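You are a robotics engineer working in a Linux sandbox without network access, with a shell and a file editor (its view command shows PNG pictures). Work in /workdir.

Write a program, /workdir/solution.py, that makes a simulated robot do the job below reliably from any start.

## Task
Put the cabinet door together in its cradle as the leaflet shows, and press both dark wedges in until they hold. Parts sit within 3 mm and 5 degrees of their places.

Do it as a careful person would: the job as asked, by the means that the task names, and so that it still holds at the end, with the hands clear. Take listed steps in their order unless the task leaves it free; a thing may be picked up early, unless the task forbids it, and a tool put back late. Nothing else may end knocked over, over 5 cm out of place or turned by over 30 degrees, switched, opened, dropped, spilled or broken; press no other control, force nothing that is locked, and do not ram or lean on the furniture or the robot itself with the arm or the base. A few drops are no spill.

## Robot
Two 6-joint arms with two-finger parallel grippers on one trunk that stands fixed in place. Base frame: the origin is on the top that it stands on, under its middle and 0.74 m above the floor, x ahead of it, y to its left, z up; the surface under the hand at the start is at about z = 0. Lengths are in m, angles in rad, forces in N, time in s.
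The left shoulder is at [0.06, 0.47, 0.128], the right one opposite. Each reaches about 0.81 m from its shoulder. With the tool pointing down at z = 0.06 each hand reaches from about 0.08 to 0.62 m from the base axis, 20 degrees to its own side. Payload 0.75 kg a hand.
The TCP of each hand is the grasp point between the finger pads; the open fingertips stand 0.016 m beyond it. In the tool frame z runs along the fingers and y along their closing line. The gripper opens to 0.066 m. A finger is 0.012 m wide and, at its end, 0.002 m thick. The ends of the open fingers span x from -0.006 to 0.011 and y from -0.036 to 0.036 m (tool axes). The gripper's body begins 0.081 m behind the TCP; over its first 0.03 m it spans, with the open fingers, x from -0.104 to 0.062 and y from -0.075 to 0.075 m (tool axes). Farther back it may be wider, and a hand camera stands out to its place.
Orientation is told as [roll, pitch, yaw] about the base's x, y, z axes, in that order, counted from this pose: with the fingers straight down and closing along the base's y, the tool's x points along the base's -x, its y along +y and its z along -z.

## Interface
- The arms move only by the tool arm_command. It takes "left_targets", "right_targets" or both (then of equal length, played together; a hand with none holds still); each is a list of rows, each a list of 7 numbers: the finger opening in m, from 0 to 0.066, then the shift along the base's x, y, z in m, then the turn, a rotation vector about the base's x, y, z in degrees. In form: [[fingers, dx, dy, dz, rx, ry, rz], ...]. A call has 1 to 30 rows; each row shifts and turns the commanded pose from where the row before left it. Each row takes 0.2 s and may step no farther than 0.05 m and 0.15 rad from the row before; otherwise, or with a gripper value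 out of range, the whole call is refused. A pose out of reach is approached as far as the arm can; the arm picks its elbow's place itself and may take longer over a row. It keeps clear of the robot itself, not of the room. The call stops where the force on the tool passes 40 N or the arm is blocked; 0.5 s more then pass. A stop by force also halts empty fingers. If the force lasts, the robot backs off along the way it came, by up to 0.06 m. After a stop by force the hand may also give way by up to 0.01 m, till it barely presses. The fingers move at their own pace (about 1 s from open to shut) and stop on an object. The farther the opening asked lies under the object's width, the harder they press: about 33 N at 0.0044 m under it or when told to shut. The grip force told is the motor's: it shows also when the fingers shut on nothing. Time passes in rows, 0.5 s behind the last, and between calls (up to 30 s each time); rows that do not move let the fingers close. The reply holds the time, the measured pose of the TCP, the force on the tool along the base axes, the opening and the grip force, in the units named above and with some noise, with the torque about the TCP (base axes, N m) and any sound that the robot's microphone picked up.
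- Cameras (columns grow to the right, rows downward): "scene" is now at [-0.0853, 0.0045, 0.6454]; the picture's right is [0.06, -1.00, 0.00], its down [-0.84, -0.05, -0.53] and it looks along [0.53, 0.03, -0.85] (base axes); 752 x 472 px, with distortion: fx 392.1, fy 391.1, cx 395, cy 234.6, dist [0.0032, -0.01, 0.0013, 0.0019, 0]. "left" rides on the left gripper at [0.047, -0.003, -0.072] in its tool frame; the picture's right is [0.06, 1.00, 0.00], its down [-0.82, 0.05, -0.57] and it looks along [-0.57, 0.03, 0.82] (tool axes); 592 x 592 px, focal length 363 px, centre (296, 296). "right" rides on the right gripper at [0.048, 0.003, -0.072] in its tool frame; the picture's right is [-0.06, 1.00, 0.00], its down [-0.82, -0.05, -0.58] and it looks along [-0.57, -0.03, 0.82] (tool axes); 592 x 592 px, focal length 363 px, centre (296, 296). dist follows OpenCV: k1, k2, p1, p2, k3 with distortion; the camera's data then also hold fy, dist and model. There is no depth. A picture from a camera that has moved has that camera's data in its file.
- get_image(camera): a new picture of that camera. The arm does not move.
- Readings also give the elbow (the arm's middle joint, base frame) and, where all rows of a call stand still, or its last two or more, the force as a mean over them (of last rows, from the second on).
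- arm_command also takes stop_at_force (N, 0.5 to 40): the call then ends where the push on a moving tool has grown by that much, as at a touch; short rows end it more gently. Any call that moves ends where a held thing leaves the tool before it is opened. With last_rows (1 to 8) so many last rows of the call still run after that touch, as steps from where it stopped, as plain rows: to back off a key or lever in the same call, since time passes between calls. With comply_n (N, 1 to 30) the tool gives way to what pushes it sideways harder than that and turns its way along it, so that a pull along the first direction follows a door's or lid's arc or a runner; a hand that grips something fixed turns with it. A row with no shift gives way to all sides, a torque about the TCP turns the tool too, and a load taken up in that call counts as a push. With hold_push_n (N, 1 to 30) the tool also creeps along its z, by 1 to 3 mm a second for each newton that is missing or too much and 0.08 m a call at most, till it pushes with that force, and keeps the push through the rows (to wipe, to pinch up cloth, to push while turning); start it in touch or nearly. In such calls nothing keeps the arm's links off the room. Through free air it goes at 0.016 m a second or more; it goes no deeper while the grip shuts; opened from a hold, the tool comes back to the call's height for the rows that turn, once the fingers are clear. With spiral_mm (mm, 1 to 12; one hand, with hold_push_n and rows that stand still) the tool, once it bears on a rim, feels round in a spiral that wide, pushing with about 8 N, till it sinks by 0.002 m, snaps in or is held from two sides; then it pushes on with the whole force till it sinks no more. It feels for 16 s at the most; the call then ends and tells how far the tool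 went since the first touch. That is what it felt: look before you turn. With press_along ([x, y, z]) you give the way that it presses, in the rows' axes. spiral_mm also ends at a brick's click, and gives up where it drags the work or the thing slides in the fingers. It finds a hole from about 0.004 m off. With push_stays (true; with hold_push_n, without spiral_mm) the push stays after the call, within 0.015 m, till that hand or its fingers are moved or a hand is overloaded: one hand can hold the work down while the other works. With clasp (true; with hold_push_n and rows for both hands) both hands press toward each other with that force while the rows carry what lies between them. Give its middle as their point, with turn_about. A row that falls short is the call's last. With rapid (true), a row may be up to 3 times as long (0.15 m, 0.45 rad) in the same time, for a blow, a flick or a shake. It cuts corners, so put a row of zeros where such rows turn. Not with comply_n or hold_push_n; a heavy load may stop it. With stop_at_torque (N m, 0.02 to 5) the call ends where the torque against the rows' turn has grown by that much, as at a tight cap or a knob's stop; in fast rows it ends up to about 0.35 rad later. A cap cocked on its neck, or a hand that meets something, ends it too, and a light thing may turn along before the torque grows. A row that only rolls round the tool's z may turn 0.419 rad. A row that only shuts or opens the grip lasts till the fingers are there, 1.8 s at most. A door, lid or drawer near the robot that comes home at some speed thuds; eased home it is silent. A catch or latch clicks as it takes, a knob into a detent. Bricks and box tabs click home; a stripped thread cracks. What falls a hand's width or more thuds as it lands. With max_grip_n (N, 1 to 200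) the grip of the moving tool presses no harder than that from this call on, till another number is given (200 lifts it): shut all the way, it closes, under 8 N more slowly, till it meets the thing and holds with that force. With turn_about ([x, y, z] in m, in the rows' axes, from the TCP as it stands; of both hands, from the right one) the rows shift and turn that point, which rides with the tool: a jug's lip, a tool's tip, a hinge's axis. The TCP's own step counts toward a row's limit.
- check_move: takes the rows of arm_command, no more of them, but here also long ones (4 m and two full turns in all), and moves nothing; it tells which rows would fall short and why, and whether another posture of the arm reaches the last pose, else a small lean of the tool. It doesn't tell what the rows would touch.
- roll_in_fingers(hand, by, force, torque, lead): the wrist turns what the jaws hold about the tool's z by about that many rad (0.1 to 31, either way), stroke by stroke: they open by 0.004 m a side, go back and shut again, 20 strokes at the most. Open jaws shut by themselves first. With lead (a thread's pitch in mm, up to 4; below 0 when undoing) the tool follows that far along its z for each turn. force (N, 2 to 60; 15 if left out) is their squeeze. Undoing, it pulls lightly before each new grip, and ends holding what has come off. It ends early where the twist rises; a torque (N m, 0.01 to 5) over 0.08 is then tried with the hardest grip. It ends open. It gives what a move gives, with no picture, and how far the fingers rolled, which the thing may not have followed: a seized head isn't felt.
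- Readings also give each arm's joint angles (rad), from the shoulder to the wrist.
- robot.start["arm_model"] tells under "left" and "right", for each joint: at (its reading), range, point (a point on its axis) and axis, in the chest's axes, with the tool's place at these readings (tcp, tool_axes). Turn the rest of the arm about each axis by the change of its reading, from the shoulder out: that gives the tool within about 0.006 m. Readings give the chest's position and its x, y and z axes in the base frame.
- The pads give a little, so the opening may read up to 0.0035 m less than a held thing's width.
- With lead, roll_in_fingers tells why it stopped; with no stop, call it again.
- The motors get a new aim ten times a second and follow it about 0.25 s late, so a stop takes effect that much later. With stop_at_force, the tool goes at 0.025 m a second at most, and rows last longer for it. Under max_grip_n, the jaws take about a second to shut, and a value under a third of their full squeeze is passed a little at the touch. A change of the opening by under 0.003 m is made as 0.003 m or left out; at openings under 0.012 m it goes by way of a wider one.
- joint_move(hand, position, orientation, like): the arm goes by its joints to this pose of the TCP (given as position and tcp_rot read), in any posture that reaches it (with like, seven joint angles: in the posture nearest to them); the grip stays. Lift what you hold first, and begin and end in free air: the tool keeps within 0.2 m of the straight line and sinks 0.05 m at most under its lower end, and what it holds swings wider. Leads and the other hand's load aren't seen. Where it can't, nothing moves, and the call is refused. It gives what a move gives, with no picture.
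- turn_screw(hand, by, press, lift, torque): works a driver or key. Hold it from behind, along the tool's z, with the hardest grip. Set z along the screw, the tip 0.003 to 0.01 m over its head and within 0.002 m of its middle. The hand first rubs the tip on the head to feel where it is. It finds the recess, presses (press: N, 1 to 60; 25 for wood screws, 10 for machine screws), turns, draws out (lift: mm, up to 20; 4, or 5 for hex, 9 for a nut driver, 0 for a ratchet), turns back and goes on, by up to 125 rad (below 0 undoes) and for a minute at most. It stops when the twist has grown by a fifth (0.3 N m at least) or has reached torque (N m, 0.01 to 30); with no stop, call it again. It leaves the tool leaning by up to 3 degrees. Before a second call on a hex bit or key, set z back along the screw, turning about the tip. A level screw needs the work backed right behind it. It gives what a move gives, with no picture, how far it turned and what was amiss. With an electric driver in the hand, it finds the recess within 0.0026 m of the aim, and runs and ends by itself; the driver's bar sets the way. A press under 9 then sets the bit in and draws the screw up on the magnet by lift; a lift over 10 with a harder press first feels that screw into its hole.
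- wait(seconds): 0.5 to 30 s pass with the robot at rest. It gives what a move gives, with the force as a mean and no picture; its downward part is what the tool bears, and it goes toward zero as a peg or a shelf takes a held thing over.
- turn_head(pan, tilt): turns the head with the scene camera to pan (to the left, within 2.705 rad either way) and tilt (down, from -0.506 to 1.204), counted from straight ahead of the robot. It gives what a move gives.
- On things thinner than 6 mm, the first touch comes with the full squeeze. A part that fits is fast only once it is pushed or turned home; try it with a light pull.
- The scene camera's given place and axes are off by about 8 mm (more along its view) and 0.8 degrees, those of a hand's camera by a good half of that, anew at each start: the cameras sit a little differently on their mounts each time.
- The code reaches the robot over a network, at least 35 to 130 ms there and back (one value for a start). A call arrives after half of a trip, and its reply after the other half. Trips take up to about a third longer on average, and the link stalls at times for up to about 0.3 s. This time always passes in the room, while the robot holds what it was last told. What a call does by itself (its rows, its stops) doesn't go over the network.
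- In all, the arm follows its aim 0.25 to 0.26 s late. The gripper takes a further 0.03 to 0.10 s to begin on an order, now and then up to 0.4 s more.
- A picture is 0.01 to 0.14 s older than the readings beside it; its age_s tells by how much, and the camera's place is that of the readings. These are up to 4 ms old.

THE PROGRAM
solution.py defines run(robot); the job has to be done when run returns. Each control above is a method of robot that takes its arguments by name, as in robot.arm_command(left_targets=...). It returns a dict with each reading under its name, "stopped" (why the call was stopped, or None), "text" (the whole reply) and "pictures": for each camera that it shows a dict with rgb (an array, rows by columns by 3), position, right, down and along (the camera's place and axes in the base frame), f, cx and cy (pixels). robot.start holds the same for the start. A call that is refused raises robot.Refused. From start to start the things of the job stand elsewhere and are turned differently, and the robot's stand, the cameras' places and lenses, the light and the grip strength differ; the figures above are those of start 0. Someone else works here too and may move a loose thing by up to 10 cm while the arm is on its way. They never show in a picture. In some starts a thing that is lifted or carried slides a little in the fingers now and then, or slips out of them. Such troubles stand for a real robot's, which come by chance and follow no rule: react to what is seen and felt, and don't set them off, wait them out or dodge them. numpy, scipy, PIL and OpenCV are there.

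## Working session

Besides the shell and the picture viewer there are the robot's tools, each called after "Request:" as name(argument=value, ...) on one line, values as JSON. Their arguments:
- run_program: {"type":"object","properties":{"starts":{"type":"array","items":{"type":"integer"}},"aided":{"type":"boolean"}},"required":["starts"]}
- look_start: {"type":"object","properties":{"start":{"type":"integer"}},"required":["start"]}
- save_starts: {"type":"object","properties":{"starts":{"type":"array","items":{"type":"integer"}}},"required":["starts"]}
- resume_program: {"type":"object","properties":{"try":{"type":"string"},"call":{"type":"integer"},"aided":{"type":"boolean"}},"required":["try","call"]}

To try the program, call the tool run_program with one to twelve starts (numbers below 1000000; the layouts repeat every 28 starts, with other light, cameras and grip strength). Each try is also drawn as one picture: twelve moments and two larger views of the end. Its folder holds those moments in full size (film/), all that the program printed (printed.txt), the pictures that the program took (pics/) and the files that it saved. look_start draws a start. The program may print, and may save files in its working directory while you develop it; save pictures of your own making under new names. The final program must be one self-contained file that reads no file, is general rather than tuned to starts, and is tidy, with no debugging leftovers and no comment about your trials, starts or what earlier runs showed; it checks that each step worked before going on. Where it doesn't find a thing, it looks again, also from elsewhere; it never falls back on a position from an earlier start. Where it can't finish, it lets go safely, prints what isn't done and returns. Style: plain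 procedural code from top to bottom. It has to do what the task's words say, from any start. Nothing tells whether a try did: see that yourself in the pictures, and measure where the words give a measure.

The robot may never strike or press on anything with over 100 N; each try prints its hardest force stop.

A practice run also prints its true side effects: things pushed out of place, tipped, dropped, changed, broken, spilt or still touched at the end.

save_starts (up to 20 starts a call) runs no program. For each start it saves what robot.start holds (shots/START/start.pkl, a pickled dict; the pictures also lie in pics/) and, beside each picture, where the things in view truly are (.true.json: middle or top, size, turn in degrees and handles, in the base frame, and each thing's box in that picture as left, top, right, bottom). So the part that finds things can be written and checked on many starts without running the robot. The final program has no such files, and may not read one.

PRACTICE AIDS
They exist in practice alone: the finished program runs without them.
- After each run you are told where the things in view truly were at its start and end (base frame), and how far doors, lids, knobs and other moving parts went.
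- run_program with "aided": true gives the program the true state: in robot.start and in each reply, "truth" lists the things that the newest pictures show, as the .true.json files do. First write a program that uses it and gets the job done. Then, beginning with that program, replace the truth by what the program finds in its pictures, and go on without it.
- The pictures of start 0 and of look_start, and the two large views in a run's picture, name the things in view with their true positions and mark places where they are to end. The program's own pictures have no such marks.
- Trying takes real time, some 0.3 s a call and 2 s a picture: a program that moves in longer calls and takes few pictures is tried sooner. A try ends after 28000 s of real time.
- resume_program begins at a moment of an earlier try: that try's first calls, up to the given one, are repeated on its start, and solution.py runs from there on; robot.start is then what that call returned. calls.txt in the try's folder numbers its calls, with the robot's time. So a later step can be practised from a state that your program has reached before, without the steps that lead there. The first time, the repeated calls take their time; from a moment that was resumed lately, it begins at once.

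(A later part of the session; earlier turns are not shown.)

```bash
cd /workdir; ls; wc -l src/*.py; cat dev/build.sh; cat dev/fk.sh
```

```text
dev
pics
runs
shots
solution.py
src
start0
v
    82 src/a_base.py
   107 src/b_kin.py
   164 src/c_shapes.py
   390 src/d_see.py
   185 src/e_plan.py
   374 src/f_move.py
   199 src/g_find.py
   505 src/h_carry.py
   376 src/i_job.py
  2382 total
#!/bin/bash
# build.sh            -> clean solution.py ; build.sh dbg [extra python line] -> with debug layer
cd /workdir
cat src/[a-z]_*.py > solution.py
if [ "$1" = dbg ]; then echo "" >> solution.py; echo "RESUME=None;TROUBLES=8;DROP={};STOP_AFTER=None;$2" >> solution.py; cat dev/z_debug.py >> solution.py; fi
python -c "import ast;ast.parse(open('solution.py').read())" && wc -l solution.py
#!/bin/bash
# fk.sh "a b c" "d e f"
cd /workdir; export OMP_NUM_THREADS=1 OPENBLAS_NUM_THREADS=1
(timeout 570 python dev/fake.py $1 > v/f1.txt 2>&1 &  timeout 570 python dev/fake.py $2 > v/f2.txt 2>&1; wait); cat v/f1.txt v/f2.txt | sed -E 's/\| cpu ([0-9]+).*/|\1/; s/ 14 pen-?0.00//; s/ -?0\.[0-9][0-9] ([0-9.]+)\]/ \1]/g' | cut -c1-330 | tail -n 45
```

```bash
cd /workdir; cat src/a_base.py src/b_kin.py src/c_shapes.py
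```

```text
"""Puts the cabinet door together in its cradle and presses the two wedges in.

The cradle and the racks are found first. Every later picture is fitted to
their edges, which calibrates both arms as the work goes on. Each part is then
found, picked up, measured in the hand, handed over where that gives a better
hold, steered into its place and checked there.

Poses are 4 x 4 matrices in the base frame. A part's own axes are x through
its thickness, y along the door and z upward, as it sits in the finished door.
"""
import itertools

import cv2
import numpy as np
from scipy.spatial import ConvexHull
from scipy.spatial.transform import Rotation

HANDS = ("left", "right")
OTHER = {"left": "right", "right": "left"}
OPEN = 0.066


# ---------------------------------------------------------------- poses

def rotation(vector):
    return cv2.Rodrigues(np.asarray(vector, float))[0]


def pose(axes=np.eye(3), place=(0, 0, 0)):
    result = np.eye(4)
    result[:3, :3] = axes
    result[:3, 3] = place
    return result


def shift(x=0.0, y=0.0, z=0.0):
    return pose(place=(x, y, z))


def turn(x=0.0, y=0.0, z=0.0):
    return pose(rotation((x, y, z)))


def inverse(frame):
    return pose(frame[:3, :3].T, -frame[:3, :3].T @ frame[:3, 3])


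def apply(frame, points):
    return np.asarray(points) @ frame[:3, :3].T + frame[:3, 3]


def nudged(frame, change):
    """The frame shifted by change[:3] and turned about its origin by change[3:]."""
    return pose(rotation(change[3:]) @ frame[:3, :3], frame[:3, 3] + change[:3])


def difference(goal, frame):
    """The change that nudges frame onto goal."""
    spin = Rotation.from_matrix(goal[:3, :3] @ frame[:3, :3].T).as_rotvec()
    return np.r_[goal[:3, 3] - frame[:3, 3], spin]


def length(vector):
    return float(np.linalg.norm(vector))


def unit(vector):
    return np.asarray(vector, float) / length(vector)


def spread_of(place, angle):
    """Covariance of a pose that is known to so many metres and radians."""
    return np.diag(np.r_[np.ones(3) * place, np.ones(3) * angle] ** 2)


def carried_to(origin, point):
    """Maps a small change of a body, told at origin, to the same change told at point."""
    result = np.eye(6)
    result[:3, 3:] = np.cross(np.eye(3), point - origin).T
    return result


# ---------------------------------------------------------------- arms

SIDE = {"left": -1.0, "right": 1.0}
SHOULDER = {"left": np.array([0.06, 0.47, 0.128]), "right": np.array([0.06, -0.47, 0.128])}
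UPPER_ARM = np.array([0.06, 0.0, 0.3])
FOREARM, WRIST = 0.3, 0.1997
JOINT_AXIS = (2, 1, 1, 2, 1, 2)
LOWEST = np.array([-2.95, -1.7, 0.42, -2.95, -1.75, -2.95])
HIGHEST = np.array([2.95, 1.15, 3.0, 2.95, 2.12, 2.95])
TOOL_DOWN = np.diag([-1.0, 1.0, -1.0])

# An arm's errors: its base (shift, turn), its six joint zeros, its camera's mount (shift, turn).
ERROR_SPREAD = np.r_[[0.010] * 3, [0.015] * 3, 0.01, 0.012, 0.012, 0.045, 0.035, 0.045,
                     [0.005] * 3, [0.008] * 3]
NO_ERRORS = np.zeros(18)


def about(axis, angles):
    """Rotations about one of the three axes, for an array of angles."""
    result = np.zeros(np.shape(angles) + (3, 3))
    i, j = (axis + 1) % 3, (axis + 2) % 3
    result[..., axis, axis] = 1
    result[..., i, i] = result[..., j, j] = np.cos(angles)
    result[..., j, i] = np.sin(angles)
    result[..., i, j] = -np.sin(angles)
    return result


def links(hand, joints, errors):
    """Axes and origins of the six links; the last one has its origin at the TCP."""
    joints = np.asarray(joints) + errors[6:12]
    axes = rotation(errors[3:6])
    origin = SHOULDER[hand] + errors[:3] + np.zeros(joints.shape[:-1] + (3,))
    all_axes, origins = [], []
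    for k, axis in enumerate(JOINT_AXIS):
        if k == 2:
            origin = origin + axes @ UPPER_ARM
        if k in (3, 5):
            origin = origin + axes[..., 2] * (FOREARM if k == 3 else WRIST)
        axes = axes @ about(axis, joints[..., k] * (SIDE[hand] if axis == 2 else 1))
        all_axes.append(axes)
        origins.append(origin)
    return all_axes, origins


def tool_pose(hand, joints, errors):
    axes, origins = links(hand, joints, errors)
    return pose(axes[5], origins[5])


def postures(hand, tools, errors):
    """Joint readings for an array of tool poses, with the wrist either way round; NaN if none."""
    base = rotation(errors[3:6])
    wrist = (tools[..., :3, 3] - WRIST * tools[..., :3, 2] - SHOULDER[hand] - errors[:3]) @ base
    upper, lean = length(UPPER_ARM), np.arctan2(UPPER_ARM[0], UPPER_ARM[2])
    reach = np.linalg.norm(wrist, axis=-1)
    reach = np.where((reach < upper + FOREARM - 0.004) & (reach > 0.1), reach, np.nan)
    waist = np.arctan2(wrist[..., 1], wrist[..., 0])
    rise = (np.arctan2(np.hypot(wrist[..., 0], wrist[..., 1]), wrist[..., 2])
            - np.arccos((upper ** 2 + reach ** 2 - FOREARM ** 2) / (2 * upper * reach)))
    bend = np.arccos((reach ** 2 - upper ** 2 - FOREARM ** 2) / (2 * upper * FOREARM))
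    rest = np.swapaxes(base @ about(2, waist) @ about(1, rise + bend), -1, -2) @ tools[..., :3, :3]
    result = []
    for way in (1, -1):
        joints = np.stack([
            SIDE[hand] * waist, rise - lean, bend + lean,
            SIDE[hand] * np.arctan2(way * rest[..., 1, 2], way * rest[..., 0, 2]),
            way * np.arccos(np.clip(rest[..., 2, 2], -1, 1)),
            SIDE[hand] * np.arctan2(way * rest[..., 2, 1], -way * rest[..., 2, 0])], -1) - errors[6:12]
        joints[~((joints > LOWEST) & (joints < HIGHEST)).all(-1)] = np.nan
        result.append(joints)
    return np.array(result)


def joint_slopes(hand, axes, origins, point):
    """How a frame at this point of the hand shifts and turns with each joint."""
    lines = np.array([axes[k][:, axis] * (SIDE[hand] if axis == 2 else 1) for k, axis in enumerate(JOINT_AXIS)])
    return np.c_[np.cross(lines, point - np.array(origins)), lines].T


def camera_model(arm, joints):
    """The hand camera's pose at these readings, and how it changes with the arm's errors."""
    hand, errors = arm["hand"], arm["errors"]
    axes, origins = links(hand, joints, errors)
    camera = pose(axes[5], origins[5]) @ nudged(arm["mount"], errors[12:])
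    slope = np.zeros((6, 18))
    slope[:, :6] = carried_to(origins[0], camera[:3, 3])
    slope[:, 6:12] = joint_slopes(hand, axes, origins, camera[:3, 3])
    slope[:3, 12:15] = slope[3:, 15:] = axes[5]
    return camera, slope


def calibrate(arm):
    """Fits the arm's errors to all the camera poses that its pictures have given."""
    for round_ in range(5):
        weight = np.diag(ERROR_SPREAD ** -2.0)
        pull = -weight @ arm["errors"]
        for joints, seen, trust in arm["sightings"]:
            camera, slope = camera_model(arm, joints)
            miss = difference(seen, camera)
            trust = trust / (1 + (miss @ trust @ miss / 60 if round_ > 1 else 0))
            weight += slope.T @ trust @ slope
            pull += slope.T @ trust @ miss
        arm["doubt"] = np.linalg.inv(weight)
        arm["errors"] = arm["errors"] + arm["doubt"] @ pull


# ---------------------------------------------------------------- shapes

UNKNOWN, TABLE, GREY, WOOD, RED, BROWN, WHITE, PAPER, ROBOT = range(9)
TABLE_AREA = np.array([[-0.12, -0.57], [0.74, 0.59]])

PITCH = 0.15            # from one mortise to the next
STILE_TOP = 0.057       # of the lower stile
RAIL_BODY, RAIL_END = 0.06, 0.104
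RAIL_HEIGHT = STILE_TOP + RAIL_BODY
PANEL_HEIGHT = 0.116
UPPER_HEIGHT = RAIL_HEIGHT + RAIL_BODY + 0.0225
DOOR_TOP = UPPER_HEIGHT + 0.0225
WEDGE_END = 0.024
RAILS = ("rail", "end rail", "middle rail")


def on_table(points, margin=0.0):
    return ((points[:, :2] > TABLE_AREA[0] + margin) & (points[:, :2] < TABLE_AREA[1] - margin)).all(1)


def box(x0, x1, y0, y1, z0, z1):
    """Corners of a box given in millimetres."""
    return np.unique([[x, y, z] for x in (x0, x1) for y in (y0, y1) for z in (z0, z1)], axis=0) / 1000


def block(x, y, z0, z1):
    return box(-x, x, -y, y, z0, z1)


def slotted(x, y, z0, z1, slot, ends, floor=None):
    """A bar along y with slots through it, between pairs of ends, and perhaps a groove."""
    ends = [-y, *ends, y]
    return ([box(-x, -slot, -y, y, z0, z1), box(slot, x, -y, y, z0, z1)]
            + [box(-slot, slot, a, b, *(floor or (z0, z1))) for a, b in zip(ends[::2], ends[1::2])])


def drum(radius, z0, z1, x=0.0):
    angles = (np.arange(8) + 0.5) * np.pi / 4
    return np.array([[x + radius * np.cos(a), radius * np.sin(a), z]
                     for a in angles for z in (z0, z1)]) / 1000


def solid_of(solids, material, dots=()):
    """What the ray caster needs of a union of convex solids."""
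    planes = [np.unique(np.round(ConvexHull(solid).equations, 6) + 0.0, axis=0) for solid in solids]
    most = max(map(len, planes))
    corners = np.vstack(solids)
    return {"solids": solids, "material": material, "dots": np.reshape(dots, (-1, 3)) / 1000,
            "planes": np.array([np.vstack([p] + [p[:1]] * (most - len(p))) for p in planes]),
            "low": corners.min(0), "high": corners.max(0),
            "boxes": np.array([[solid.min(0), solid.max(0)] for solid in solids])}


def within(shape, points, margin=0.0):
    planes = shape["planes"]
    return ((np.einsum("sfk,pk->psf", planes[..., :3], points) + planes[..., 3]).max(2) < margin).any(1)


def shape_of(solids, material, dots=()):
    """A solid with points along its edges, for fitting, and over its skin, for finding."""
    shape = solid_of(solids, material, dots)
    points, ways = [], []
    for solid, planes in zip(solids, shape["planes"]):
        planes = np.unique(planes, axis=0)
        on = np.abs(solid @ planes[:, :3].T + planes[:, 3]) < 3e-6
        for i, j in zip(*np.triu_indices(len(solid), 1)):
            span = length(solid[i] - solid[j])
            if (on[i] & on[j]).sum() >= 2 and span > 0.003:
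                count = max(2, round(min(span, np.sqrt(span * 0.03)) / 0.002))
                steps = 0.0008 + (span - 0.0016) * (np.arange(count) + 0.5) / count
                way = (solid[i] - solid[j]) / span
                points.append(solid[j] + steps[:, None] * way)
                ways.append(np.tile(way, (count, 1)))
    points, ways = np.vstack(points), np.vstack(ways)
    across = np.cross(ways, [0.53, 0.31, 0.79])
    across /= np.linalg.norm(across, axis=1)[:, None]
    buried = sum(within(shape, points + 1e-4 * (np.cos(a) * across + np.sin(a) * np.cross(ways, across)))
                 for a in (np.arange(48) + 0.37) * np.pi / 24)
    true_edge = (np.abs(buried - 24) > 1.5) & (buried < 47)
    ring = np.array([[np.cos(a), np.sin(a), 0] for a in np.arange(10) * np.pi / 5])
    shape["points"] = np.vstack([points[true_edge]] + [dot + 0.0038 * ring for dot in shape["dots"]])
    shape["ways"] = np.vstack([ways[true_edge]] + [np.cross([0, 0, 1], ring)] * len(shape["dots"]))
    rim = 0.004 + 0.1 * np.median(shape["high"] - shape["low"])
    cloud = np.random.default_rng(0).uniform(shape["low"] - rim, shape["high"] + rim, (12000, 3))
    shape["skin"] = cloud[within(shape, cloud) & ~within(shape, cloud, -0.004)][:120]
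    shape["halo"] = cloud[within(shape, cloud, rim) & ~within(shape, cloud, 0.003)][:120]
    return shape


def rail_solids(core):
    """A rail whose wood between the two lips spans core; the rest is groove."""
    tenons = [np.vstack([block(3.75, 13.5, 60 * end, 101.2 * end), block(1.85, 11.6, 104 * end, 104 * end)])
              for end in (-1, 1)]
    lips = [box(4 * face, 10 * face, -22.5, 22.5, -60, 60) for face in (-1, 1)]
    return lips + [box(-4, 4, *core, -60, 60)] + tenons


def make_shapes():
    mortises = [middle + side for middle in (-150, 0, 150) for side in (-13.75, 13.75)]
    cradle = [box(-36, -10, -220, 220, 0, 36), box(10, 36, -220, 220, 0, 36), block(10, 200, 0, 12),
              box(-10, 10, 200, 220, 0, 36), box(-10, 10, -220, -200, 0, 36)]
    rail_rack = slotted(25, 105, 0, 46.4, 4.1, [m + s for m in (-75, 0, 75) for s in (-14, 14)])
    panel_rack = slotted(75, 55, 0, 49, 61, [-40.3, -23.7, 23.7, 40.3])
    panel = [np.vstack([block(3.4, 56.5, -64, 64), block(0.6, 60.5, -68, 68)]),
             np.vstack([block(3.4, 49.2, -56.7, 56.7), block(8, 32.5, -40, 40)])]
    leaflet = np.vstack([block(96, 210, 0, 0), box(60, 66, -210, 210, 265, 265)])
    return {
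        "cradle": shape_of(cradle, GREY, [(x, y, 36) for x in (-24, 24) for y in (-190, 0, 190)]),
        "lower stile": shape_of(slotted(10, 200, 12, 57, 4, mortises, (12, 48)), WOOD),
        "rail rack": shape_of([solid[:, [1, 0, 2]] for solid in rail_rack], WOOD),
        "panel rack": shape_of([solid[:, [1, 0, 2]] for solid in panel_rack], WOOD),
        "wedge block": shape_of([block(17, 45, 0, 21)], WOOD),
        "leaflet": shape_of([leaflet], PAPER),
        "racks": shape_of([block(10, 200, 36, 57), box(-85, 125, 275, 325, 0, 46),
                           box(-5, 105, -405, -255, 0, 49), box(-82, -48, -355, -265, 0, 21)], WOOD),
        "rail": shape_of(rail_solids((-22.5, 22.5)), WOOD),
        "end rail": shape_of(rail_solids((-22.5, 13.5)), WOOD),
        "middle rail": shape_of(rail_solids((-13.5, 13.5)), WOOD),
        "panel": shape_of(panel, RED),
        "upper stile": shape_of(slotted(10, 200, -22.5, 22.5, 4, [-174.3, *mortises[1:5], 174.3],
                                        (-13.5, 22.5)), WOOD),
        "wedge": shape_of([np.vstack([block(3.7, 6, 24, 24), block(3.7, 3, -24, -24)])], BROWN),
        "finger": solid_of([np.vstack([box(2, 8, -0.5, 3, 17, 17), box(-26, 28, 4, 25, -46, -53),
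                                       box(-21, 22, 4, 26, -76, -76)])], ROBOT),
        "gripper": solid_of([box(-22, 23, -76, 76, -101, -74), box(-39, 23, -20, 20, -136, -74),
                             box(39, 63, -11, 11, -93, -72), box(-130, -39, -24, 28, -140, -92)], ROBOT),
        "wrist": solid_of([block(26, 28, -25, 66)], ROBOT),
        "forearm": solid_of([block(30, 45, -35, 90), block(20, 22, 90, 190), block(27, 35, 190, 320)], ROBOT),
        "upper arm": solid_of([block(32, 55, -35, 70), block(20, 22, 70, 310),
                               box(-20, 90, -45, 45, 268, 332)], ROBOT),
        "arm base": solid_of([drum(112, 0, 12), drum(62, 0, 150), box(-230, 0, -60, 60, 0, 70)], ROBOT),
        "pole": solid_of([drum(50, 0, 45), block(35, 30, 45, 130),
                          np.vstack([block(22, 20, 130, 130), box(-170, -120, -20, 20, 420, 420)])], ROBOT),
        "head": solid_of([box(-200, -40, -80, 80, 440, 720)], ROBOT),
    }


SHAPES = make_shapes()

# Where the racks stand beside the cradle, and where they hold the panels and wedges.
JIG = {"cradle": (0, 0), "lower stile": (0, 0), "rail rack": (0.02, 0.30),
       "panel rack": (0.05, -0.33), "wedge block": (-0.065, -0.31)}
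STOCK = {"panel 1": ("panel rack", (-0.031, 0, 0.074)), "panel 2": ("panel rack", (0.033, 0, 0.074)),
         "wedge 1": ("wedge block", (0, 0.022, 0.028)), "wedge 2": ("wedge block", (0, -0.022, 0.028))}
POLE = [(SHAPES["pole"], pose())]


def base_of(arm):
    return SHAPES["arm base"], shift(*SHOULDER[arm["hand"]][:2] + arm["errors"][:2])


def hand_bodies(tool, opening):
    finger = shift(y=opening / 2)
    return [(SHAPES["finger"], tool @ finger), (SHAPES["finger"], tool @ np.diag([1, -1, 1, 1]) @ finger),
            (SHAPES["gripper"], tool)]


def arm_bodies(arm, joints=None):
    """The arm, as it stands now or in the given posture, as shapes with their poses."""
    axes, origins = links(arm["hand"], arm["joints"] if joints is None else joints, arm["errors"])
    limbs = [(SHAPES[name], pose(axes[k], origins[k])) for name, k in (("wrist", 4), ("forearm", 2), ("upper arm", 1))]
    return hand_bodies(pose(axes[5], origins[5]), arm["width"]) + limbs + [base_of(arm)]
```

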